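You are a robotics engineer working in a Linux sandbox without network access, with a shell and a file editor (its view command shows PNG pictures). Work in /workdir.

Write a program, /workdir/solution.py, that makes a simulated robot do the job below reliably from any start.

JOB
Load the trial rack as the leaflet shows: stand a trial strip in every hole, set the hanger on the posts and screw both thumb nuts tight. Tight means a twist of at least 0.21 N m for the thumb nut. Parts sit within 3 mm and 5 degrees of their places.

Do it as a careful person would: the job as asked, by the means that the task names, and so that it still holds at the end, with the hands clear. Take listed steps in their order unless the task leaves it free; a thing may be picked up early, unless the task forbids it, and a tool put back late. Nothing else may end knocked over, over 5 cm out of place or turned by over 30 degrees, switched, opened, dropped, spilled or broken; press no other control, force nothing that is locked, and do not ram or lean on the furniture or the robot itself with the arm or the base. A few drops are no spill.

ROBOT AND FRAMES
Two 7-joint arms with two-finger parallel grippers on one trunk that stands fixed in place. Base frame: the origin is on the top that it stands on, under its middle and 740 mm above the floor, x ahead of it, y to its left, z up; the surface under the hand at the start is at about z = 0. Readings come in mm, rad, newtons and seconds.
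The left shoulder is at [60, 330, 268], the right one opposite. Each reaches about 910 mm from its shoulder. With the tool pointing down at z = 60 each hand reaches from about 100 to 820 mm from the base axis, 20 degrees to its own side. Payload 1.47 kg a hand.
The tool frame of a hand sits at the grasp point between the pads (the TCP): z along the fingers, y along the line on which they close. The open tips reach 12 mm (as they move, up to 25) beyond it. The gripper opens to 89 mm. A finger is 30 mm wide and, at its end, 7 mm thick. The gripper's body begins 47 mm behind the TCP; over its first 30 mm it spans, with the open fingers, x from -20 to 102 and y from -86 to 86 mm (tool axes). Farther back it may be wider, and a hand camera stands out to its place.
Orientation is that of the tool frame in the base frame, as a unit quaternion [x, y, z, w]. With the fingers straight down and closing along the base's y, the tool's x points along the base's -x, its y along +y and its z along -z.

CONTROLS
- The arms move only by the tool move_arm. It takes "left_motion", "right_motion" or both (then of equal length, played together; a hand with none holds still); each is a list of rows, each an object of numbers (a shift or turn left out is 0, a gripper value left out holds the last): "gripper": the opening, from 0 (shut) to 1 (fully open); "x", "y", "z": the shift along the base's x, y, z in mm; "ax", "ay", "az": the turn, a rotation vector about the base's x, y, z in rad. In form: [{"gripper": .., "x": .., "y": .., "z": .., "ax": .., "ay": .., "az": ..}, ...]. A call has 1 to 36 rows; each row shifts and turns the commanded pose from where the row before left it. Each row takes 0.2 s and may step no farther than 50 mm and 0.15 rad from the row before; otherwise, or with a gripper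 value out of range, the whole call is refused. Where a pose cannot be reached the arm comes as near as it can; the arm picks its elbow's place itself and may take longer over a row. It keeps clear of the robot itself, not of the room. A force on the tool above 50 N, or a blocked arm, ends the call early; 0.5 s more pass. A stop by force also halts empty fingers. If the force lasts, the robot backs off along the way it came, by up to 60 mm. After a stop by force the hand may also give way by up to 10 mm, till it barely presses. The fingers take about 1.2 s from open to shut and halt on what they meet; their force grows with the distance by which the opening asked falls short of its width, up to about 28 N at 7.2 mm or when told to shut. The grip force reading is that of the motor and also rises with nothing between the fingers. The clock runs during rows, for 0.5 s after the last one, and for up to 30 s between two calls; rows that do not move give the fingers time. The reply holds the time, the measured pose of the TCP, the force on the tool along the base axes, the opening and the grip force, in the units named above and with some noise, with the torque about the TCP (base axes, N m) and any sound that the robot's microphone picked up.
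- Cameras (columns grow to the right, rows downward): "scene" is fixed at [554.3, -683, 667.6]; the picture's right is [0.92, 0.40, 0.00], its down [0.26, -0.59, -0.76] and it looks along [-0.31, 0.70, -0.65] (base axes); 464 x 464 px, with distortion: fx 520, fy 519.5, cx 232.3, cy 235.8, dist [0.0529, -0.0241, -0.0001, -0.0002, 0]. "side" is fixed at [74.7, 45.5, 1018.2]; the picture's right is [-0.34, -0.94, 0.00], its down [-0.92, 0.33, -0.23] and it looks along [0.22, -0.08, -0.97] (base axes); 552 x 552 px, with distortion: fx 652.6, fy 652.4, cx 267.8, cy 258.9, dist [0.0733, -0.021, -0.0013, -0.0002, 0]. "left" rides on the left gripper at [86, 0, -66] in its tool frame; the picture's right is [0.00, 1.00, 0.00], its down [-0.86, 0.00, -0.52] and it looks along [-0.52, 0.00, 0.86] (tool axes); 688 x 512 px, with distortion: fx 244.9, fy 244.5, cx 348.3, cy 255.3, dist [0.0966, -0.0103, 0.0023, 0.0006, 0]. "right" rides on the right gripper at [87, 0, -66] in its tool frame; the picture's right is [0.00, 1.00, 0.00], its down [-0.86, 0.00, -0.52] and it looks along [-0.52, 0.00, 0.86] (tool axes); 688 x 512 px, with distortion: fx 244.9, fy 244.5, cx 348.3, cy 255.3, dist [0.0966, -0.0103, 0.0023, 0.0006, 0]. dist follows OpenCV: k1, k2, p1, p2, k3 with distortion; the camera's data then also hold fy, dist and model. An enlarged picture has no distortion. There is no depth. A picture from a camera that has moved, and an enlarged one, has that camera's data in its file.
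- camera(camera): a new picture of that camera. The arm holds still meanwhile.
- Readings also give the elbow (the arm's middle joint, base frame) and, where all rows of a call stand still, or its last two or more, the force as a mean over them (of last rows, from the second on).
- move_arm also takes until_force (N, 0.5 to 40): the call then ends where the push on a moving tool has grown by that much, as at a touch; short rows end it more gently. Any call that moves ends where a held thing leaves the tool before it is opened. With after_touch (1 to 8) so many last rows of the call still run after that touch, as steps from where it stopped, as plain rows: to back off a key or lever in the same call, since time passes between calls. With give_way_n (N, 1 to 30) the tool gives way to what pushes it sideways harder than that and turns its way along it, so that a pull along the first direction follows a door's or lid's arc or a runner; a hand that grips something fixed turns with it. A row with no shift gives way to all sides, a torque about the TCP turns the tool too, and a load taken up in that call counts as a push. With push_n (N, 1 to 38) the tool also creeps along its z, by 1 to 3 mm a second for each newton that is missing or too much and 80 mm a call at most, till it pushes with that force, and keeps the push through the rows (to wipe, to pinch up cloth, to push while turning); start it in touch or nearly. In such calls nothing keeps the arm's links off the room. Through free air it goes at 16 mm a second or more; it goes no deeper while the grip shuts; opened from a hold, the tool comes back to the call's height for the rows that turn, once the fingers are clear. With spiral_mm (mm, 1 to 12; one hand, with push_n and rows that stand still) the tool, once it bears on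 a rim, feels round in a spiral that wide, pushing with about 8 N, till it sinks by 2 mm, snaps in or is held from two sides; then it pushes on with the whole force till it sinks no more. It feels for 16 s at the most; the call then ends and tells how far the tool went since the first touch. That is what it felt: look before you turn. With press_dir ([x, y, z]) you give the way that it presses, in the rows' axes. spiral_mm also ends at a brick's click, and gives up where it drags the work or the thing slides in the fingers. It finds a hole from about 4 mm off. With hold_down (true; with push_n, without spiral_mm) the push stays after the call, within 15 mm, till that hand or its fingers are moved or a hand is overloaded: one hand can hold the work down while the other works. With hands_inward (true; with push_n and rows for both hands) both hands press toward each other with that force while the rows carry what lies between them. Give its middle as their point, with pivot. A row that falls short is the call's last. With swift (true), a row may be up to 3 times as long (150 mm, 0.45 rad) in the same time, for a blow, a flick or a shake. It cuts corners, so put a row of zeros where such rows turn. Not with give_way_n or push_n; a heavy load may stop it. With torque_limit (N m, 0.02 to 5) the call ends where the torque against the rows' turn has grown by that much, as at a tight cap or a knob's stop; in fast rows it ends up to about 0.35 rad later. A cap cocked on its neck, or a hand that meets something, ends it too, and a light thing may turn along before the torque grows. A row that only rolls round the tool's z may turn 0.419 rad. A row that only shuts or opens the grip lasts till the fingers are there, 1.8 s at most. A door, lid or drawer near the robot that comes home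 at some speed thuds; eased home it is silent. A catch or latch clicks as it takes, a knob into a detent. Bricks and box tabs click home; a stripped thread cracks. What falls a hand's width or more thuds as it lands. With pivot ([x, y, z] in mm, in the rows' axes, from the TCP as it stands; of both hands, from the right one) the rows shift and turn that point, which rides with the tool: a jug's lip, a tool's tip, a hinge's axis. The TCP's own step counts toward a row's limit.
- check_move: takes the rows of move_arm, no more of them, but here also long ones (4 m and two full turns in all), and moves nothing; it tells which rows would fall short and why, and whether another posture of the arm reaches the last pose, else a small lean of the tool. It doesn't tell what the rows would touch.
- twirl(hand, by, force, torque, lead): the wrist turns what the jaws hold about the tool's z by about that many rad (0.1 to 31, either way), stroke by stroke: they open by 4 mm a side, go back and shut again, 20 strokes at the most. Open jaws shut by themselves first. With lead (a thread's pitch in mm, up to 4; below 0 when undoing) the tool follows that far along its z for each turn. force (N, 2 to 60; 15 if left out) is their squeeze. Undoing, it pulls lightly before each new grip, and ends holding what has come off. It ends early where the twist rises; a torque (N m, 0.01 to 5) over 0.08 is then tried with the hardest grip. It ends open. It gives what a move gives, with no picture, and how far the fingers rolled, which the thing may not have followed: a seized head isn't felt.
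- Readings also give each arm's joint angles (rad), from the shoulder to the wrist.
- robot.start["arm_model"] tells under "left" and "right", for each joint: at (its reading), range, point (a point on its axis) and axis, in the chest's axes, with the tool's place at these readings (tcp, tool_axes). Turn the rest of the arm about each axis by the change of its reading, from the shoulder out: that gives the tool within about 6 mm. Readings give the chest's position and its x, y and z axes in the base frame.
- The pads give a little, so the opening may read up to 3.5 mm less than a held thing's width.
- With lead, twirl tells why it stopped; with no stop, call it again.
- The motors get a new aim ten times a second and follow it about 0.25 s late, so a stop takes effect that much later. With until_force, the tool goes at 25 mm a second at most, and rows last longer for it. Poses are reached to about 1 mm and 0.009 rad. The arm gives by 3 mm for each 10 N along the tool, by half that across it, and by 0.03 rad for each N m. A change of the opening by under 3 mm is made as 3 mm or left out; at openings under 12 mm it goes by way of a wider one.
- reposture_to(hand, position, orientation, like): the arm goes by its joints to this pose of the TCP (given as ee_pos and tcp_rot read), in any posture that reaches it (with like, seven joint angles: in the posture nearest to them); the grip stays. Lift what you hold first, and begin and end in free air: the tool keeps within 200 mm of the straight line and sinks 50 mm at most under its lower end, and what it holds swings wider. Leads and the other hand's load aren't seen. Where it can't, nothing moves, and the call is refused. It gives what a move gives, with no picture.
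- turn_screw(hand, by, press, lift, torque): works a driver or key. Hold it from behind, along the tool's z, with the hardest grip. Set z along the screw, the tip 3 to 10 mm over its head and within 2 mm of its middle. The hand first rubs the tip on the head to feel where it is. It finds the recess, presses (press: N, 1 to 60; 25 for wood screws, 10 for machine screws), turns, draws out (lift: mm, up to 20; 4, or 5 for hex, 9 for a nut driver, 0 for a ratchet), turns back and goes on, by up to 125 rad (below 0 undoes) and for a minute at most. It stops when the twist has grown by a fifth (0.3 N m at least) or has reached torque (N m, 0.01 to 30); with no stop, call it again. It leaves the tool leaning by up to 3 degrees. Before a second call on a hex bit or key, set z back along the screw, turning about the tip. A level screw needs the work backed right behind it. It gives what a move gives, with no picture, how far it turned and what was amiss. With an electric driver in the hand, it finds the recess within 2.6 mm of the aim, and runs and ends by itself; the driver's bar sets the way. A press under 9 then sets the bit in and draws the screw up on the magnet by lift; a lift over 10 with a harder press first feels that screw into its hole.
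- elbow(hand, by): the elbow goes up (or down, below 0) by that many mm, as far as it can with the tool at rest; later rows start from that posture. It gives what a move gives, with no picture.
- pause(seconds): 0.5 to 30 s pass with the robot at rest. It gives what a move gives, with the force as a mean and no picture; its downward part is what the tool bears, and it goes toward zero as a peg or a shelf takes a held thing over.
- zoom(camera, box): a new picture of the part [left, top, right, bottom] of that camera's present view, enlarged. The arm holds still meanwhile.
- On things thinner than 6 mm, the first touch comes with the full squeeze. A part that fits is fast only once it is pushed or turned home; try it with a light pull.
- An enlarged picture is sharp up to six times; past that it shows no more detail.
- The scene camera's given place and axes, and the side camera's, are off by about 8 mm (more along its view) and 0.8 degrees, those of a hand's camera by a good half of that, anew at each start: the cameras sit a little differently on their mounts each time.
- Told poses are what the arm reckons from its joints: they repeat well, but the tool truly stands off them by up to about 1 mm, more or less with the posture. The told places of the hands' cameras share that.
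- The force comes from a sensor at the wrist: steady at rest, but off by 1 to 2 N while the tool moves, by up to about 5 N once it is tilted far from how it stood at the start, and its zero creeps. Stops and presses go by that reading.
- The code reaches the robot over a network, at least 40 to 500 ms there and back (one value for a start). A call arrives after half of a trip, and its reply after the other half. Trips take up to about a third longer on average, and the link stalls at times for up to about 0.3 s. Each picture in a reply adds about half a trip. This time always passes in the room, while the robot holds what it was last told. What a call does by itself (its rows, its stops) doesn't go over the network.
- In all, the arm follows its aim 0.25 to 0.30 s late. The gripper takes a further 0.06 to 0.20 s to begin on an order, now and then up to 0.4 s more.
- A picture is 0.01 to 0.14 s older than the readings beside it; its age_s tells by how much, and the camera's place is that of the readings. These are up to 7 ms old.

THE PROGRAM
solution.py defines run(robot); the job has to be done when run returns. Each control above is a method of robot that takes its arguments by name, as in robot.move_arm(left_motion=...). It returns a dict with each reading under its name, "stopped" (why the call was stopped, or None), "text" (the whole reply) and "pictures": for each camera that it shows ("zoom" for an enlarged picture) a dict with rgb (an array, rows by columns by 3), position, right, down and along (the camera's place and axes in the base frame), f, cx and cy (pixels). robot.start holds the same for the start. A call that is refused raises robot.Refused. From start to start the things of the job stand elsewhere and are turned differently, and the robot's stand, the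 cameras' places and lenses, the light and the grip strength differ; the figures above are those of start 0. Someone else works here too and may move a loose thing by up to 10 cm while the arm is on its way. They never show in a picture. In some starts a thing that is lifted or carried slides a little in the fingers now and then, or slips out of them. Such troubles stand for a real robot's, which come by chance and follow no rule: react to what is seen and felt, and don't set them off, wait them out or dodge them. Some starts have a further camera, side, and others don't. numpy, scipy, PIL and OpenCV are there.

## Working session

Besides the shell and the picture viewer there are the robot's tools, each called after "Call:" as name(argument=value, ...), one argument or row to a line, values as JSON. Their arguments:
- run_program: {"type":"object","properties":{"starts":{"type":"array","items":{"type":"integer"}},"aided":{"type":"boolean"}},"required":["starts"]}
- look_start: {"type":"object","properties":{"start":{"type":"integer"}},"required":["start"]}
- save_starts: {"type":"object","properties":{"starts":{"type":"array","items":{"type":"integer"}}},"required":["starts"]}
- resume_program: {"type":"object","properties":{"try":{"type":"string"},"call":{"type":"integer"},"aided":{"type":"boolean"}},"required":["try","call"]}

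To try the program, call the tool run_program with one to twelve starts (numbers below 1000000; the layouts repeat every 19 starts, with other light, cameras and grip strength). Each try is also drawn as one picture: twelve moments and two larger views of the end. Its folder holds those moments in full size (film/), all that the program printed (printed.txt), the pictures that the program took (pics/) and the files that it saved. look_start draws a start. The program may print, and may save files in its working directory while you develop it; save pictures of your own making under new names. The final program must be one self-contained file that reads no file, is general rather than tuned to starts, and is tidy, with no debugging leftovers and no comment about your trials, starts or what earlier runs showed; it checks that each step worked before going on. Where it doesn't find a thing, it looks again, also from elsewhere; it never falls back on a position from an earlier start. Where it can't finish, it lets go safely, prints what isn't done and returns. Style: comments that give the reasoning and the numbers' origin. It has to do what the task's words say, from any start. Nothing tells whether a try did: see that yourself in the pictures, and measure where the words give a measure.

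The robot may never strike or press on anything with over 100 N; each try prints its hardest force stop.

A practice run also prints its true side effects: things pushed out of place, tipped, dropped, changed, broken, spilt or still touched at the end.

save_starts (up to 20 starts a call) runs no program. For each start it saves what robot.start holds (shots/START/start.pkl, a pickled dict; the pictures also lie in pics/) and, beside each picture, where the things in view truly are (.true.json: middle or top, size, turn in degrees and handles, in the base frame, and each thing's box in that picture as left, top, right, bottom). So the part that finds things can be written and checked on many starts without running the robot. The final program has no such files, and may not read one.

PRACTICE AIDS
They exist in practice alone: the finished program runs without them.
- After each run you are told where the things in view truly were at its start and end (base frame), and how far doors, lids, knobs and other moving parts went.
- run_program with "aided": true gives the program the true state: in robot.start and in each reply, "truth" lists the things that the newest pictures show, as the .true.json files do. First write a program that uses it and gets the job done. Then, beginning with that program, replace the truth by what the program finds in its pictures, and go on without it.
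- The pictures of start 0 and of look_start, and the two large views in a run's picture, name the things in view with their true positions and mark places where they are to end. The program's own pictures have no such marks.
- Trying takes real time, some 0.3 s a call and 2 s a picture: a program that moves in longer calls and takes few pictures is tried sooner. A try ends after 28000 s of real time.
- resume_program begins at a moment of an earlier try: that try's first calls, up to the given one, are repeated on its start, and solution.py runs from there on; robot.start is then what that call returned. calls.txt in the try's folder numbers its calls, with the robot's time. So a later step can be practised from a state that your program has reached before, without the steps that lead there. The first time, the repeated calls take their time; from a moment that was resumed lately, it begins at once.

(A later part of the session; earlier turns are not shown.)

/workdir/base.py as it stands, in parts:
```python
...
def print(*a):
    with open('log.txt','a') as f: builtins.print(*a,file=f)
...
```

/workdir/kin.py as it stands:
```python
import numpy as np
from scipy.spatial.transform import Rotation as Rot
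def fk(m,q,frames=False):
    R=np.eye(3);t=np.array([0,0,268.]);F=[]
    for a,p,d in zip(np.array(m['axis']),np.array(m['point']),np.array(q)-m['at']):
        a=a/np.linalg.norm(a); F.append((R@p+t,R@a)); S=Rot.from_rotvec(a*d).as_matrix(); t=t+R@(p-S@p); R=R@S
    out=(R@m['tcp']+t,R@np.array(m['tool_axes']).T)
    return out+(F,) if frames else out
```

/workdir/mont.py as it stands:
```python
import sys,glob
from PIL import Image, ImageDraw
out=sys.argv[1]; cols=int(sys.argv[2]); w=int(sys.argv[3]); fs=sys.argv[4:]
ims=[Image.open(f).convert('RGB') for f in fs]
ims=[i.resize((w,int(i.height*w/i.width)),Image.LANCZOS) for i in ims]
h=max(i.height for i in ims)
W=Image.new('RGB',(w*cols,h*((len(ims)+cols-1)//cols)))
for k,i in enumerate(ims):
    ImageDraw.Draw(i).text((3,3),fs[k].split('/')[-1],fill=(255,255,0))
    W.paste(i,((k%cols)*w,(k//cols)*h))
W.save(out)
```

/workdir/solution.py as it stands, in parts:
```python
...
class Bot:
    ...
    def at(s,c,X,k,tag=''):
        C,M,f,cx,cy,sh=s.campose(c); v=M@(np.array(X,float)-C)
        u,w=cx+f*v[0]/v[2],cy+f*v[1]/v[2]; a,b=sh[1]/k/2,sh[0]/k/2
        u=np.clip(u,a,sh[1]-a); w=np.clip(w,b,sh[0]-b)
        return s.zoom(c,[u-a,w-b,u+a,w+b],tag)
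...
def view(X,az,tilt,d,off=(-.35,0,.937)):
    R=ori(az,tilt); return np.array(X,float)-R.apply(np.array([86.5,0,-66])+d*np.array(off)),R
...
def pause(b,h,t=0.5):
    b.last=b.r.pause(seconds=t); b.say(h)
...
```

```bash
cd /workdir; cat a4.py; echo ------; cat a5.py; echo -----; cat solution.py; ls runs shots/0 shots/0/pics
```

```text
from geo import *
from kin import fk
from scipy.ndimage import map_coordinates
L=pickle.load(open('runs/005_start0/log.pkl','rb'))
AM=pickle.load(open('shots/0/start.pkl','rb'))['arm_model']
PAT=np.array([[-.5,(i-3),0] for i in range(7)]+[[.5,(i-2.5),0] for i in range(6)])
def blobs(p):
    g=cv2.GaussianBlur(p['rgb'].astype(np.float32).mean(2),(0,0),0.8)
    bg=cv2.morphologyEx(g,cv2.MORPH_CLOSE,cv2.getStructuringElement(cv2.MORPH_ELLIPSE,(31,31)))
    n,l,st,ce=cv2.connectedComponentsWithStats((g<0.55*bg).astype(np.uint8))
    k=[i for i in range(1,n) if 40<st[i,4]<500 and st[i,4]>0.65*st[i,2]*st[i,3] and 0.5<st[i,2]/st[i,3]<2]
    return ce[k]
def rim(p,X):
    g=p['rgb'].astype(float).mean(2); th=np.linspace(0,2*np.pi,36,endpoint=False); rr=np.arange(1.8,4.8,.1); D=np.c_[np.cos(th),np.sin(th),0*th]
    for it in range(3):
        uv=proj(p,(X+D[:,None]*rr[None,:,None]).reshape(-1,3)); v=map_coordinates(g,uv.T[::-1],order=1).reshape(36,-1)
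        d=np.diff(v,axis=1).clip(0); d=(d-0.3*d.max(1,keepdims=True)).clip(0); r=(d*(rr[1:]-.05)).sum(1)/d.sum(1)
        A=np.c_[D[:,:2],np.ones(36)]; s=np.linalg.lstsq(A,r,rcond=None)[0]; X=X+[s[0],s[1],0]
    return proj(p,X)[0],s[2],np.std(A@s-r)
H=PAT*22.2+[353.6,-19.3,60]
for p in L:
    b=blobs(p);P=plane(p,b,60)
    best=min((np.linalg.norm((P+s)[None]-H[:,None],axis=2).min(1).clip(0,5).sum(),tuple(s)) for s in H[3]-P)
    D=np.linalg.norm((P+np.array(best[1]))[None]-H[:,None],axis=2)
    o=[(i,)+rim(p,P[D[i].argmin()]) for i in range(13) if D[i].min()<4]; o=[x for x in o if x[3]<0.15]
    p['i']=[x[0] for x in o]; p['uv']=np.array([x[1] for x in o]); p['rad']=np.mean([x[2] for x in o])
print([(len(p['i']),round(p['rad'],2)) for p in L])
pickle.dump([{k:v for k,v in p.items() if k!='rgb'} for p in L],open('obs5.pkl','wb'))
------
from geo import *
from kin import fk
L=pickle.load(open('obs5.pkl','rb'))
AM=pickle.load(open('shots/0/start.pkl','rb'))['arm_model']
PAT=np.array([[-.5,(i-3),0] for i in range(7)]+[[.5,(i-2.5),0] for i in range(6)])
for cam in('left','right'):
    V=[p for p in L if p['cam']==cam and len(p['i'])>6]
    for p in V:
        t,R,F=fk(AM[cam],p['read'][cam+'_joint angles'],True); p['F']=F; p['fke']=t-p['read'][cam+'_ee_pos']
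        Q=Rot.from_quat(p['read'][cam+'_tcp_rot']); p['ct']=Q.inv().apply(p['position']-p['read'][cam+'_ee_pos'])
    print(cam,'fk err',np.abs([p['fke'] for p in V]).max(0),'cam in tool',np.mean([p['ct'] for p in V],0),np.std([p['ct'] for p in V],0))
    def res(x,wj,we,wf):
        c=x[:6]; X=Rot.from_rotvec([0,0,x[9]]).apply(PAT*[x[10],x[11],0])+x[6:9]; j=x[12:19]; e=x[20:].reshape(-1,6); out=[]
        for p,ee in zip(V,e):
            M=axes(p); w=sum(a*d for (o,a),d in zip(p['F'],j)); t=sum(np.cross(a*d,p['position']-o) for (o,a),d in zip(p['F'],j))
            out.append(((proj(dict(p,f=p['f']*(1+x[19])),X[p['i']],c+ee+np.r_[M@t,M@w])-p['uv'])/0.05).ravel())
        return np.concatenate(out+[j/wj,[x[19]/wf],(e/([we]*3+[we/300]*3)).ravel()])
    n=sum(len(p['i'])*2 for p in V)
    for wj,we,wf in((1e-6,1e-4,1e-6),(1e-6,.3,1e-6),(3e-3,.1,1e-6),(3e-3,.1,.02)):
        r=least_squares(res,np.r_[np.zeros(6),353.6,-19.3,60,0,22.2,22.2,np.zeros(8+6*len(V))],args=(wj,we,wf),x_scale='jac',max_nfev=8)
        x=r.x; print('c',x[:3],np.degrees(x[3:6]),'rack',x[6:9],np.degrees(x[9]).round(2),'pitch',x[10:12].round(3).tolist(),'j mrad',x[12:19]*1e3,'f',x[19].round(4),'px',np.std(r.fun[:n]*.05).round(3),'e',np.std(x[20:].reshape(-1,6),0)*[1,1,1,1e3,1e3,1e3])
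-----
import numpy as np, pickle, cv2
from scipy.spatial.transform import Rotation as Rot
DOWN=Rot.from_quat([0,1,0,0])
def ori(az,tilt=0.0):
    """camera side toward azimuth az (deg); tilt>0 lifts the camera side"""
    return Rot.from_euler('z',az-180,degrees=True)*DOWN*Rot.from_euler('y',tilt,degrees=True)
class Bot:
    def __init__(s,robot):
        s.r=robot; s.last=robot.start; s.log=[]
        s.last=s.last if 'left_ee_pos' in s.last else robot.pause(seconds=.5); s.cmd={h:s.pose(h) for h in('left','right')}; s.fixed={c:robot.camera(camera=c)['pictures'][c] for c in('scene',)}
    def pose(s,h): return np.array(s.last[h+'_ee_pos'],float),Rot.from_quat(s.last[h+'_tcp_rot'])
    def rows(s,h,p=None,R=None,g=None,step=40,turn=0.14,n=1):
        p0,R0=s.cmd[h]
        p=p0 if p is None else np.array(p,float); R=R0 if R is None else R
        d=p-p0; w=(R*R0.inv()).as_rotvec()
        n=int(max(n,np.ceil(np.linalg.norm(d)/step),np.ceil(np.linalg.norm(w)/turn)))
        row=dict(zip(('x','y','z','ax','ay','az'),map(float,np.r_[d,w]/n)))
        if g is not None: row['gripper']=g
        s.cmd[h]=(p,R)
        return [dict(row) for _ in range(n)]
    def go(s,h,p=None,R=None,g=None,step=40,turn=0.14,n=1,**kw):
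        rows=s.rows(h,p,R,g,step,turn,n)
        for i in range(0,len(rows),36):
            s.last=s.r.move_arm(**{h+'_motion':rows[i:i+36]},**kw)
            if s.last['stopped']: break
        s.say(h)
        if s.last['stopped'] or 'push_n' in kw: s.cmd[h]=(s.pose(h)[0],s.cmd[h][1])
        return s.last
    def say(s,h):
        L=s.last; P,Q=s.pose(h)
        print('%.1f'%L['clock'],h,P,'err',np.round(P-s.cmd[h][0],1),np.round((Q*s.cmd[h][1].inv()).as_rotvec(),3),'F',L[h+'_ft_force'],'T',L[h+'_wrist_torque'],'op',L[h+'_opening'],L[h+'_grip_force'],'q',np.round(L[h+'_joint angles'],2),L['stopped'] or '',{k:v for k,v in L.items() if not k.startswith(('left','right','chest')) and k not in('stopped','text','clock','truth','pictures')} or '')
    def cam(s,c,tag=''):
        r=s.r.camera(camera=c); p=r['pictures'][c]; s.keep(c,p,tag); return p
    def keep(s,c,p,tag):
        s.log.append(dict(p,cam=c,tag=tag,read={k:v for k,v in s.last.items() if k not in('pictures','text','arm_model')}))
    def zoom(s,c,box,tag=''):
        r=s.r.zoom(camera=c,box=[int(round(b)) for b in box]); p=r['pictures']['zoom']; s.keep(c,p,tag); return p
    def campose(s,c):
        p=s.fixed.get(c)
        if c not in('left','right'): return p['position'],np.array([p['right'],p['down'],p['along']]),p['f'],p['cx'],p['cy'],p['rgb'].shape
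        P,Q=s.pose(c)
        return P+Q.apply([86.5,0,-66]),Q.apply([[0,1,0],[-.857,0,-.515],[-.515,0,.857]]),245,346,256,(512,688)
    def at(s,c,X,k,tag=''):
        C,M,f,cx,cy,sh=s.campose(c); v=M@(np.array(X,float)-C)
        u,w=cx+f*v[0]/v[2],cy+f*v[1]/v[2]; a,b=sh[1]/k/2,sh[0]/k/2
        u=np.clip(u,a,sh[1]-a); w=np.clip(w,b,sh[0]-b)
        return s.zoom(c,[u-a,w-b,u+a,w+b],tag)
    def save(s): pickle.dump(s.log,open('log.pkl','wb'))
def view(X,az,tilt,d,off=(-.35,0,.937)):
    R=ori(az,tilt); return np.array(X,float)-R.apply(np.array([86.5,0,-66])+d*np.array(off)),R
import builtins
def print(*a):
    with open('log.txt','a') as f: builtins.print(*a,file=f)
def pause(b,h,t=0.5):
    b.last=b.r.pause(seconds=t); b.say(h)
def grip(b,h,g):
    b.last=b.r.move_arm(**{h+'_motion':[{'gripper':g}]}); b.say(h)
def truth(b,c='side',name='trial strip',zmin=20):
    r=b.r.camera(camera=c); print('   TRUTH',[(t['centre'],t['yaw'],t['tilt'],t['size'],t['foot_top_z']) for t in r.get('truth',[]) if t['name']==name and t['centre'][2]>zmin])
def swing(b,h,p,a0,a1,g=None):
    n=int(np.ceil(abs(a1-a0)/90)); p0=b.cmd[h][0]
    for k in range(1,n+1): b.go(h,p0+(np.array(p)-p0)*k/n,ori(a0+(a1-a0)*k/n),g=g)
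def extra(r): print([l for l in r['text'].split('\n') if not l.startswith(('left','right','chest','clock'))])
def run(robot):
    b=Bot(robot); h='right'
    try:
        T=np.array([354.0,-112.6,0])
        z=b.pose(h)[0][2]; az=-90
        def roll(a,dz=0,per=.4,pre=[],**kw):
            n=int(np.ceil(abs(a)/per)); b.last=robot.move_arm(right_motion=pre+[{'az':a/n}]*n,**kw)
            L=b.last; x=b.pose(h)[1].apply([1,0,0]); A=np.degrees(np.arctan2(x[1],x[0]))
            if a<0: print(L['clock'],L[h+'_ee_pos'],'az %.1f'%A,L[h+'_ft_force'],L[h+'_wrist_torque'],L[h+'_opening'],L['stopped'] or '',[(t['centre'],t['yaw']) for t in L['truth'] if t['name']=='thumb nut'][:1],[l for l in L['text'].split('\n') if not l.startswith(('left','right','chest','clock','stopped'))])
            return A
        az=-125
        for k in range(18):
            dz=-1.2 if k%3==2 else 0
            az=roll(np.radians(45-az),pre=[{'gripper':.42},{'z':dz}])
            az=roll(np.radians(-170),pre=[{'gripper':0}],per=.1,torque_limit=.1)
            if b.last['stopped']: break
        truth(b,'scene','thumb nut'); b.at(h,[354,-112,130],4,'nut')
        for k in range(16):
            roll(-.03)
            if abs(b.last[h+'_wrist_torque'][2])>0.7: break
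        truth(b,'scene','thumb nut')
        grip(b,h,.42)
        b.at('scene',[354,-112,130],6,'nut')
    finally: b.save()
runs:
002_start0
003_start0
004_start0
005_start0
006_start0
007_start0
008_start0
009_start0
010_start0
011_start0
012_start0
013_start0
014_start0
015_start0

shots/0:
pics
start.pkl

shots/0/pics:
000_left.json
000_left.png
000_left.true.json
000_right.json
000_right.png
000_right.true.json
000_scene.json
000_scene.png
000_scene.true.json
000_side.json
000_side.png
000_side.true.json
```

View /workdir/start0/pics/000_scene.png

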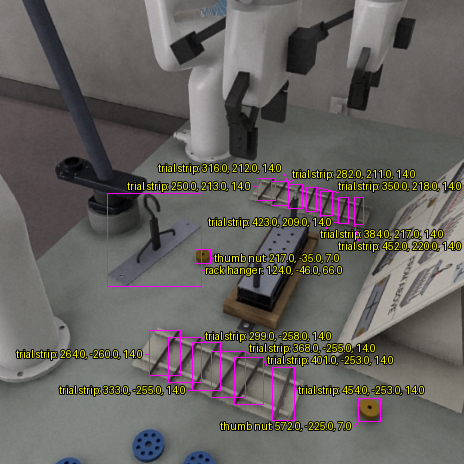

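```bash
cd /workdir; python3 mont.py v/m1.png 2 688 shots/0/pics/000_left.png shots/0/pics/000_right.png shots/16/pics/000_left.png shots/16/pics/000_right.png; python3 - <<'E'
import pickle,json,glob,numpy as np
for s in range(19):
    st=pickle.load(open(f'shots/{s}/start.pkl','rb'))
    T={}
    for f in glob.glob(f'shots/{s}/pics/*.true.json'):
        J=json.load(open(f))
        J=J if isinstance(J,list) else J.get('things',J)
        for t in J: T[(t['name'],tuple(t['centre']))]=t
    S=np.array([k[1] for k in T if k[0]=='trial strip'])
    print(s,'L',np.round(st['left_ee_pos']).astype(int).tolist(),'R',np.round(st['right_ee_pos']).astype(int).tolist(),'cams',len(st['pictures']),'nS',len(S),'x',int(S[:,0].min()),int(S[:,0].max()),'y',int(S[:,1].min()),int(S[:,1].max()),'H',[(int(t['centre'][0]),int(t['centre'][1]),int(t['yaw'])) for k,t in T.items() if k[0]=='rack hanger'],'N',[(int(t['centre'][0]),int(t['centre'][1])) for k,t in T.items() if k[0]=='thumb nut'], 'scene',np.round(st['pictures']['scene']['position']).astype(int).tolist())
print(st.keys()); print(st['arm_model']); print(set(k[0] for k in T))
E
```

```text
0 L [425, 184, 287] R [361, -150, 364] cams 4 nS 13 x 250 454 y -260 220 H [(124, -46, 77)] N [(217, -35), (572, -225)] scene [554, -683, 668]
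1 L [363, 147, 352] R [354, -168, 325] cams 4 nS 13 x 198 402 y -259 220 H [(169, -38, -88)] N [(148, 144), (109, -233)] scene [551, -652, 606]
2 L [356, 163, 345] R [370, -128, 324] cams 4 nS 13 x 201 402 y -261 220 H [(204, -51, 86)] N [(234, 103), (112, -82)] scene [480, 655, 591]
3 L [417, 309, 298] R [447, -119, 282] cams 4 nS 13 x 248 452 y -208 270 H [(188, -34, -140)] N [(474, 5), (194, 128)] scene [260, 730, 635]
4 L [356, 162, 373] R [373, -118, 309] cams 4 nS 13 x 248 452 y -208 270 H [(201, -9, -57)] N [(442, 142), (90, -157)] scene [516, 666, 665]
5 L [419, 198, 303] R [383, -83, 364] cams 4 nS 13 x 198 392 y -261 220 H [(199, -34, -86)] N [(107, -183), (96, 95)] scene [474, -947, 862]
6 L [431, 171, 279] R [412, -212, 303] cams 4 nS 13 x 251 452 y -312 170 H [(230, -100, -89)] N [(259, 41), (159, -91)] scene [-53, -478, 840]
7 L [466, 281, 290] R [368, -133, 349] cams 4 nS 13 x 248 452 y -209 270 H [(251, 37, -89)] N [(196, 195), (489, -77)] scene [184, -611, 733]
8 L [335, 202, 353] R [375, -112, 350] cams 4 nS 13 x 249 452 y -208 270 H [(235, 29, -88)] N [(209, 193), (437, 85)] scene [467, 633, 722]
9 L [371, 126, 356] R [370, -128, 367] cams 4 nS 13 x 248 452 y -261 220 H [(113, -135, -162)] N [(599, 234), (460, -119)] scene [84, 792, 410]
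10 L [343, 310, 346] R [463, -6, 362] cams 4 nS 13 x 248 452 y -160 320 H [(205, 54, 64)] N [(377, 428), (462, 87)] scene [305, -503, 764]
11 L [469, 221, 279] R [344, -188, 366] cams 4 nS 13 x 198 402 y -258 220 H [(158, 11, -93)] N [(129, 209), (40, -147)] scene [-205, 376, 795]
12 L [413, 208, 308] R [365, -141, 328] cams 4 nS 13 x 248 452 y -208 270 H [(134, -104, 16)] N [(221, 145), (411, -284)] scene [261, 676, 710]
13 L [384, 72, 313] R [461, -347, 266] cams 4 nS 13 x 198 402 y -358 120 H [(131, -179, -95)] N [(169, 10), (392, -218)] scene [553, 307, 814]
14 L [379, 340, 328] R [507, -28, 286] cams 4 nS 13 x 248 452 y -158 320 H [(249, 63, -93)] N [(183, 269), (140, 49)] scene [281, -620, 636]
15 L [375, 114, 311] R [394, -243, 329] cams 4 nS 13 x 198 402 y -308 170 H [(171, -41, 97)] N [(363, 303), (69, -163)] scene [296, -728, 664]
16 L [542, 23, 276] R [419, -304, 276] cams 4 nS 13 x 147 355 y -359 120 H [(140, -55, -90)] N [(69, -217), (377, -177)] scene [432, 582, 597]
17 L [381, 88, 300] R [379, -266, 321] cams 4 nS 13 x 198 402 y -308 170 H [(176, -61, 89)] N [(407, 34), (68, -180)] scene [-155, 322, 842]
18 L [422, 190, 293] R [375, -112, 300] cams 4 nS 13 x 198 402 y -259 220 H [(183, -39, 68)] N [(428, -4), (94, 112)] scene [207, -663, 706]
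dict_keys(['stopped', 'text', 'clock', 'left_ee_pos', 'left_tcp_rot', 'left_ft_force', 'left_wrist_torque', 'left_opening', 'left_grip_force', 'left_joint angles', 'left_elbow', 'right_ee_pos', 'right_tcp_rot', 'right_ft_force', 'right_wrist_torque', 'right_opening', 'right_grip_force', 'right_joint angles', 'right_elbow', 'chest position', 'chest axes', 'pictures', 'arm_model'])
{'left': {'at': [1.24459, -0.43197, -0.73217, 2.15601, -0.29234, 1.32628, -2.50926], 'range': [[-3.05433, 3.05433], [-2.02458, 2.05949], [-3.05433, 3.05433], [-0.05236, 3.15905], [-3.05433, 3.05433], [-1.65806, 3.10669], [-3.05433, 3.05433]], 'point': [[60.0, 330.0, 0.0], [60.0, 330.0, 0.0], [20.7, 446.2, 266.1], [65.3, 423.9, 282.5], [361.0, 234.7, 271.5], [361.0, 234.7, 271.5], [422.2, 189.8, 174.5]], 'axis': [[0.0, 0.0, -1.0], [0.9473, 0.3205, 0.0], [0.1342, -0.3966, -0.9081], [0.5099, 0.8134, -0.2799], [-0.7824, 0.5738, 0.2421], [0.5914, 0.8064, -0.0003], [0.0002, 0.0003, 1.0]], 'slides': [False, False, False, False, False, False, False], 'tcp': [422.2, 189.7, 24.7], 'tool_axes': [[-1.0, 0.0004, 0.0002], [0.0004, 1.0, -0.0003], [-0.0002, -0.0003, -1.0]]}, 'right': {'at': [0.94143, -0.33982, -0.2878, 2.16246, -0.09809, 1.30725, -2.4466], 'range': [[-3.05433, 3.05433], [-2.02458, 2.05949], [-3.05433, 3.05433], [-0.05236, 3.15905], [-3.05433, 3.05433], [-1.65806, 3.10669], [-3.05433, 3.05433]], 'point': [[60.0, -330.0, 0.0], [60.0, -330.0, 0.0], [2.5, -408.9, 276.3], [42.5, -379.3, 293.1], [316.8, -160.6, 278.3], [316.8, -160.6, 278.3], [375.2, -111.9, 181.3]], 'axis': [[0.0, 0.0, 1.0], [-0.8084, 0.5887, 0.0], [-0.1962, -0.2694, 0.9428], [-0.6176, 0.7808, 0.0946], [0.7416, 0.6182, -0.2606], [-0.6403, 0.7682, 0.0], [-0.0001, -0.0001, -1.0]], 'slides': [False, False, False, False, False, False, False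], 'tcp': [375.2, -111.9, 31.5], 'tool_axes': [[-1.0, 0.0001, 0.0001], [0.0001, 1.0, -0.0001], [-0.0001, -0.0001, -1.0]]}}
{'thumb nut', 'rack hanger', 'trial strip'}
```

View /workdir/v/m1.png

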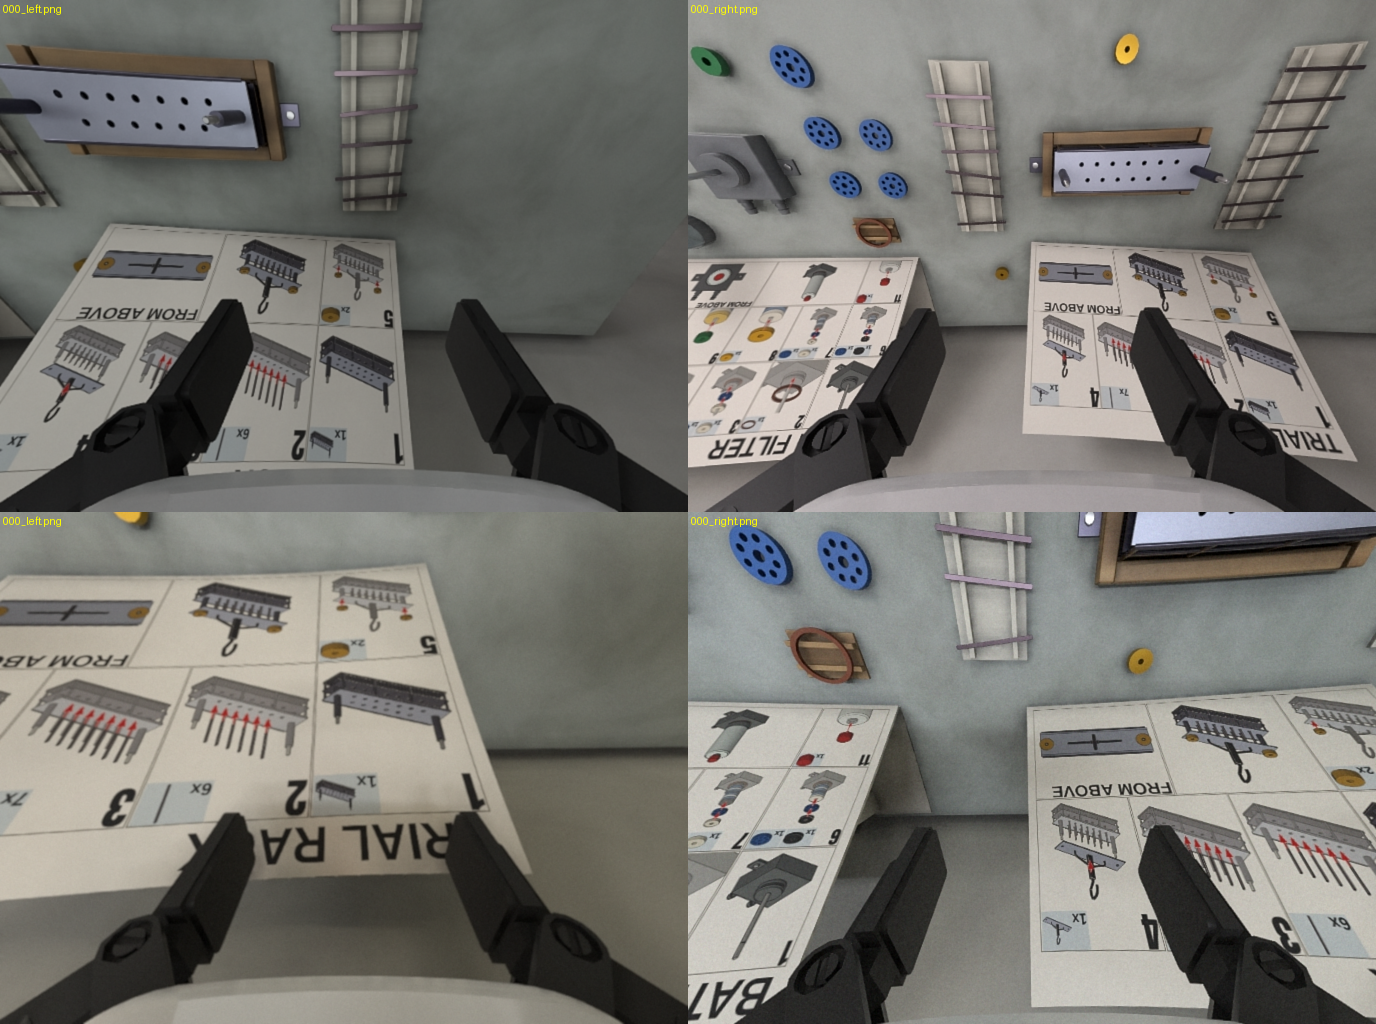

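```bash
mkdir -p /workdir/src && cd /workdir/src && cat > core.py <<'E'
import cv2
import numpy as np
from scipy.optimize import least_squares
from scipy.spatial.transform import Rotation as Rot

UP = np.array([0.0, 0.0, 1.0])
FULL_OPENING = 88.8
TIP = 25.0            # nearly shut fingertips reach this far beyond the TCP
UPRIGHT = (0.0, 0.0)  # no lean


class Retry(Exception):
    """A step went wrong in a way that a fresh attempt may mend."""


class GiveUp(Exception):
    """The job cannot be finished."""


def wrap(degrees):
    return (degrees + 180.0) % 360.0 - 180.0


def heading(vector):
    return float(np.degrees(np.arctan2(vector[1], vector[0])))


def about_z(degrees):
    return Rot.from_euler("z", degrees, degrees=True)


def apart(a, b):
    """Distance seen from above."""
    return float(np.hypot(a[0] - b[0], a[1] - b[1]))


class Pose:
    """A rigid frame; calling it maps points of that frame to the parent frame."""

    def __init__(self, at, rot=Rot.identity()):
        self.at = np.array(at, float)
        self.rot = rot
        self.axes = rot.as_matrix().T

    def __call__(self, points):
        return np.asarray(points, float) @ self.axes + self.at

    def __mul__(self, other):
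        return Pose(self(other.at), self.rot * other.rot)

    def local(self, points):
        return (np.asarray(points, float) - self.at) @ self.axes.T

    def inverse(self):
        return Pose(self.local([0, 0, 0]), self.rot.inv())

    def moved(self, shift):
        return Pose(self.at + shift, self.rot)

    def at_height(self, z):
        return Pose([self.at[0], self.at[1], z], self.rot)

    @property
    def yaw(self):
        return heading(self.axes[0])


FINGERS_DOWN = Rot.from_quat([1, 0, 0, 0])  # camera side toward +x


def tool_pose(at, facing, lean=UPRIGHT):
    """Fingers down, camera side toward the heading `facing`, then leaned by a level
    rotation vector (degrees)."""
    return Pose(at, Rot.from_rotvec([*lean, 0], degrees=True) * about_z(facing) * FINGERS_DOWN)


def facing_and_lean(pose):
    """The inverse of tool_pose."""
    axis = np.cross(-UP, pose.axes[2])
    sine = np.linalg.norm(axis)
    lean = axis * np.arctan2(sine, -pose.axes[2, 2]) / max(sine, 1e-9)
    return heading(Rot.from_rotvec(-lean).apply(pose.axes[0])), np.degrees(lean[:2])


class View:
    """An enlarged (so undistorted) picture with its camera's corrected pose."""

    def __init__(self, picture, mount):
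        self.rgb = picture["rgb"].astype(np.float32)
        self.focal = picture["f"]
        self.centre = np.array([picture["cx"], picture["cy"]])
        self.told = camera_pose(picture)
        self.pose = self.told * mount

    def pixels(self, points):
        local = self.pose.local(points)
        return self.centre + self.focal * local[..., :2] / np.maximum(local[..., 2:], 1.0)

    def colours(self, points):
        """Colours at a 2-D array of points in space; NaN outside the picture."""
        return cv2.remap(self.rgb, self.pixels(points).astype(np.float32), None,
                         cv2.INTER_LINEAR, borderValue=(np.nan,) * 3)


def camera_pose(picture):
    axes = np.array([picture["right"], picture["down"], picture["along"]])
    return Pose(picture["position"], Rot.from_matrix(axes.T))


class Arm:
    """One arm with its gripper and camera. Every move starts from the measured pose,
    which cancels the arm's slowly varying offset from its commanded pose."""

    def __init__(self, robot, name, readings):
        self.robot, self.name, self.readings = robot, name, readings
        self.side = 1 if name == "left" else -1
        model = robot.start["arm_model"][name]
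        self.shoulder = np.array(model["point"][0], float)
        self.roll_sense = np.sign(-np.dot(model["axis"][6], model["tool_axes"][2]))
        self.lens = robot.start["pictures"][name]
        self.camera_in_tool = self.pose.inverse() * camera_pose(self.lens)
        self.mount = Pose([0, 0, 0])
        self.facing = self.bearing(self.pose.at) + self.roll

    def read(self, what):
        return self.readings[f"{self.name}_{what}"]

    @property
    def pose(self):
        return Pose(self.read("ee_pos"), Rot.from_quat(self.read("tcp_rot")))

    @property
    def roll(self):
        """The last joint's angle: about 0 with the camera facing away from the shoulder."""
        return self.roll_sense * np.degrees(self.read("joint angles")[6])

    def bearing(self, point):
        return heading(np.asarray(point) - self.shoulder)

    def plan(self, goals, step=40.0):
        """Rows through the goal poses, and the facing that they end with. The hand goes
        round the shoulder rather than past it, and rolls the way that avoids the wrist's
        stop, which lies where the camera faces the shoulder."""
        def coordinates(pose, near):
            facing, lean = facing_and_lean(pose)
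            return np.r_[self.bearing(pose.at), apart(pose.at, self.shoulder), pose.at[2],
                         near + wrap(facing - near), lean]

        def steps(begin, end, count):
            poses = [tool_pose(self.shoulder + about_z(c[0]).apply([c[1], 0, c[2]]), c[3], c[4:])
                     for c in np.linspace(begin, end, count + 1)]
            return np.array([np.r_[b.at - a.at, (b.rot * a.rot.inv()).as_rotvec()]
                             for a, b in zip(poses, poses[1:])])

        rows, here = [], coordinates(self.pose, self.facing)
        for goal in goals:
            there = coordinates(goal, self.bearing(goal.at))
            shift, turn = np.linalg.norm(steps(here, there, 10).reshape(-1, 2, 3), axis=2).max(0)
            count = int(np.ceil(10 * max(shift / step, turn / 0.14, 0.01)))
            rows += [dict(zip(("x", "y", "z", "ax", "ay", "az"), row.tolist()))
                     for row in steps(here, there, count)]
            here = there
        return rows, here[3]

    def play(self, rows, **options):
        """Run rows; returns why they were stopped, or None."""
        for first in range(0, len(rows), 36):
            motion = {f"{self.name}_motion": rows[first:first + 36]}
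            self.readings.update(self.robot.move_arm(**motion, **options))
            if self.readings["stopped"]:
                return self.readings["stopped"]
        return None

    def move(self, *goals, opening=None, step=40.0):
        rows, facing = self.plan(goals, step)
        if opening is not None:
            rows[0]["gripper"] = opening / FULL_OPENING
        stopped = self.play(rows)
        self.facing = facing

    def rest(self):
        self.readings.update(self.robot.pause(seconds=0.5))

    def look(self, point=None, radius=None):
        """A picture enlarged to a ball of that radius round the point, or the whole view."""
        size = np.array(self.lens["rgb"].shape[1::-1], float)
        middle, half = size / 2, size / 2
        if point is not None:
            local = (self.pose * self.camera_in_tool * self.mount).local(point)
            slope = local[:2] / local[2]
            bulge = 1 + self.lens["dist"][0] * slope @ slope
            half = half * np.clip(self.lens["f"] * radius / local[2] / half[1], 1 / 6, 1)
            middle = np.array([self.lens["cx"], self.lens["cy"]]) + self.lens["f"] * bulge * slope
            middle = np.clip(middle, half, size - half)
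        box = np.round(np.r_[middle - half, middle + half]).astype(int).tolist()
        self.rest()
        return View(self.robot.zoom(camera=self.name, box=box)["pictures"]["zoom"], self.mount)
E
cat > t1.py <<'E'
import pickle,time
def run(robot):
    R=dict(robot.start); A={n:Arm(robot,n,R) for n in('left','right')}; LOG=[]; T={}
    z0=robot.zoom
    class P:
        def __getattr__(s,k): return getattr(robot,k)
        def zoom(s,**kw):
            r=z0(**kw); LOG.append(dict(r['pictures']['zoom'],cam=kw['camera'],tag=TAG[0]))
            for t in r.get('truth',[]): T[(t['name'],tuple(t['centre']))]=t
            return r
    TAG=['survey']
    for a in A.values(): a.robot=P()
    t0=time.time()
    park=lambda a:a.move(tool_pose([290,a.side*380,330],a.side*90))
    try:
        for a in A.values(): a.move(a.pose.at_height(330)); park(a)
        for a in A.values():
            a.look()
            for x,y in((500,330),(480,120),(300,170),(190,110)):
                a.move(tool_pose([x,a.side*y,330],a.side*90)); a.look()
            park(a)
        S=np.array([k[1] for k in T if k[0]=='trial strip']); L=S[S[:,1]>S[:,1].mean()]
        C=np.array([(L[:,0].min()+L[:,0].max())/2+4,L[:,1].mean()-234,0])
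        for a in A.values():
            TAG[0]='cal'
            for f,z in((90,330),(90,190),(0,190),(0,330),(-90,190)):
                a.move(tool_pose(C+[0,0,z],a.side*f)); a.look(C+[0,0,60],115)
            TAG[0]='strip'
            s=S[(S[:,1]-C[1])*a.side>0]; s=s[np.argsort(s[:,0])][-2]
            for z in(200,90):
                a.move(tool_pose([s[0],s[1],z],a.side*90),opening=88 if z>100 else 30); a.look(s,120 if z>100 else 60)
            a.move(a.pose.at_height(300),opening=88)
            for k,t in list(T.items()):
                c=np.array(k[1])
                if k[0]=='trial strip' or (c[1]>0)!=(a.side>0): continue
                TAG[0]=k[0]
                d=apart(c,a.shoulder); p=c if d>220 else a.shoulder+(c-a.shoulder)*220/d
                p=np.array([max(p[0],150),p[1],270]); a.move(tool_pose(p,0 if c[0]<300 else a.side*90)); a.look(c,140)
            a.move(a.pose.at_height(330)); park(a)
    finally:
        pickle.dump((LOG,list(T.values())),open('log.pkl','wb')); print(R['clock'],time.time()-t0,len(LOG))
E
cat core.py t1.py > ../solution.py
```

```text
(no output)
```

Call:
run_program(
  starts=[19],
  aided=true,
)

```text
start 19: the program ran to its end; ended at 144 s after 91 calls; force stops 0; side effects: none; picture: runs/016_start19/film.png
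truly, at the start (base frame, mm): trial strip middle [250.0, 213.0, 14.0], turned -92.0 degrees; trial strip middle [282.0, 211.0, 14.0], turned -90.0 degrees; trial strip middle [316.0, 212.0, 14.0], turned -89.0 degrees; trial strip middle [350.0, 218.0, 14.0], turned -85.0 degrees; trial strip middle [384.0, 217.0, 14.0], turned -87.0 degrees; trial strip middle [423.0, 209.0, 14.0], turned -86.0 degrees; trial strip middle [452.0, 220.0, 14.0], turned -85.0 degrees; trial strip middle [264.0, -260.0, 14.0], turned -90.0 degrees; trial strip middle [299.0, -258.0, 14.0], turned -93.0 degrees; trial strip middle [333.0, -255.0, 14.0], turned -89.0 degrees; trial strip middle [368.0, -255.0, 14.0], turned -97.0 degrees; trial strip middle [401.0, -253.0, 14.0], turned -95.0 degrees; trial strip middle [454.0, -253.0, 14.0], turned -87.0 degrees; rack hanger middle [124.0, -46.0, 66.0], turned 77.0 degrees; thumb nut middle [217.0, -35.0, 7.0], turned 67.0 degrees; thumb nut middle [572.0, -225.0, 7.0], turned -130.0 degrees
truly, at the end (base frame, mm): trial strip middle [250.0, 213.0, 14.0], turned -92.0 degrees; trial strip middle [282.0, 211.0, 14.0], turned -90.0 degrees; trial strip middle [316.0, 212.0, 14.0], turned -89.0 degrees; trial strip middle [350.0, 218.0, 14.0], turned -85.0 degrees; trial strip middle [384.0, 217.0, 14.0], turned -87.0 degrees; trial strip middle [423.0, 209.0, 14.0], turned -86.0 degrees; trial strip middle [452.0, 220.0, 14.0], turned -85.0 degrees; trial strip middle [264.0, -260.0, 14.0], turned -90.0 degrees; trial strip middle [299.0, -258.0, 14.0], turned -93.0 degrees; trial strip middle [333.0, -255.0, 14.0], turned -89.0 degrees; trial strip middle [368.0, -255.0, 14.0], turned -97.0 degrees; trial strip middle [401.0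, -253.0, 14.0], turned -95.0 degrees; trial strip middle [454.0, -253.0, 14.0], turned -87.0 degrees; rack hanger middle [124.0, -46.0, 66.0], turned 77.0 degrees; thumb nut middle [217.0, -35.0, 7.0], turned 67.0 degrees; thumb nut middle [572.0, -225.0, 7.0], turned -130.0 degrees
143.5 159.03220176696777 27
```

```bash
cd /workdir; ls runs; ls runs/016*/ runs/016*/pics | head -30; du -sh runs; df -h . | tail -1
```

```text
002_start0
003_start0
004_start0
005_start0
006_start0
007_start0
008_start0
009_start0
010_start0
011_start0
012_start0
013_start0
014_start0
015_start0
016_start19
runs/016_start19/:
calls.txt
film
film.png
log.pkl
pics
printed.txt
solution.py

runs/016_start19/pics:
000_left.json
000_left.png
000_right.json
000_right.png
000_scene.json
000_scene.png
000_side.json
000_side.png
008_zoom.json
008_zoom.png
011_zoom.json
011_zoom.png
015_zoom.json
015_zoom.png
019_zoom.json
019_zoom.png
022_zoom.json
022_zoom.png
026_zoom.json
026_zoom.png
306M	runs
/dev/vda        252G  1.8G   80G   3% /
```

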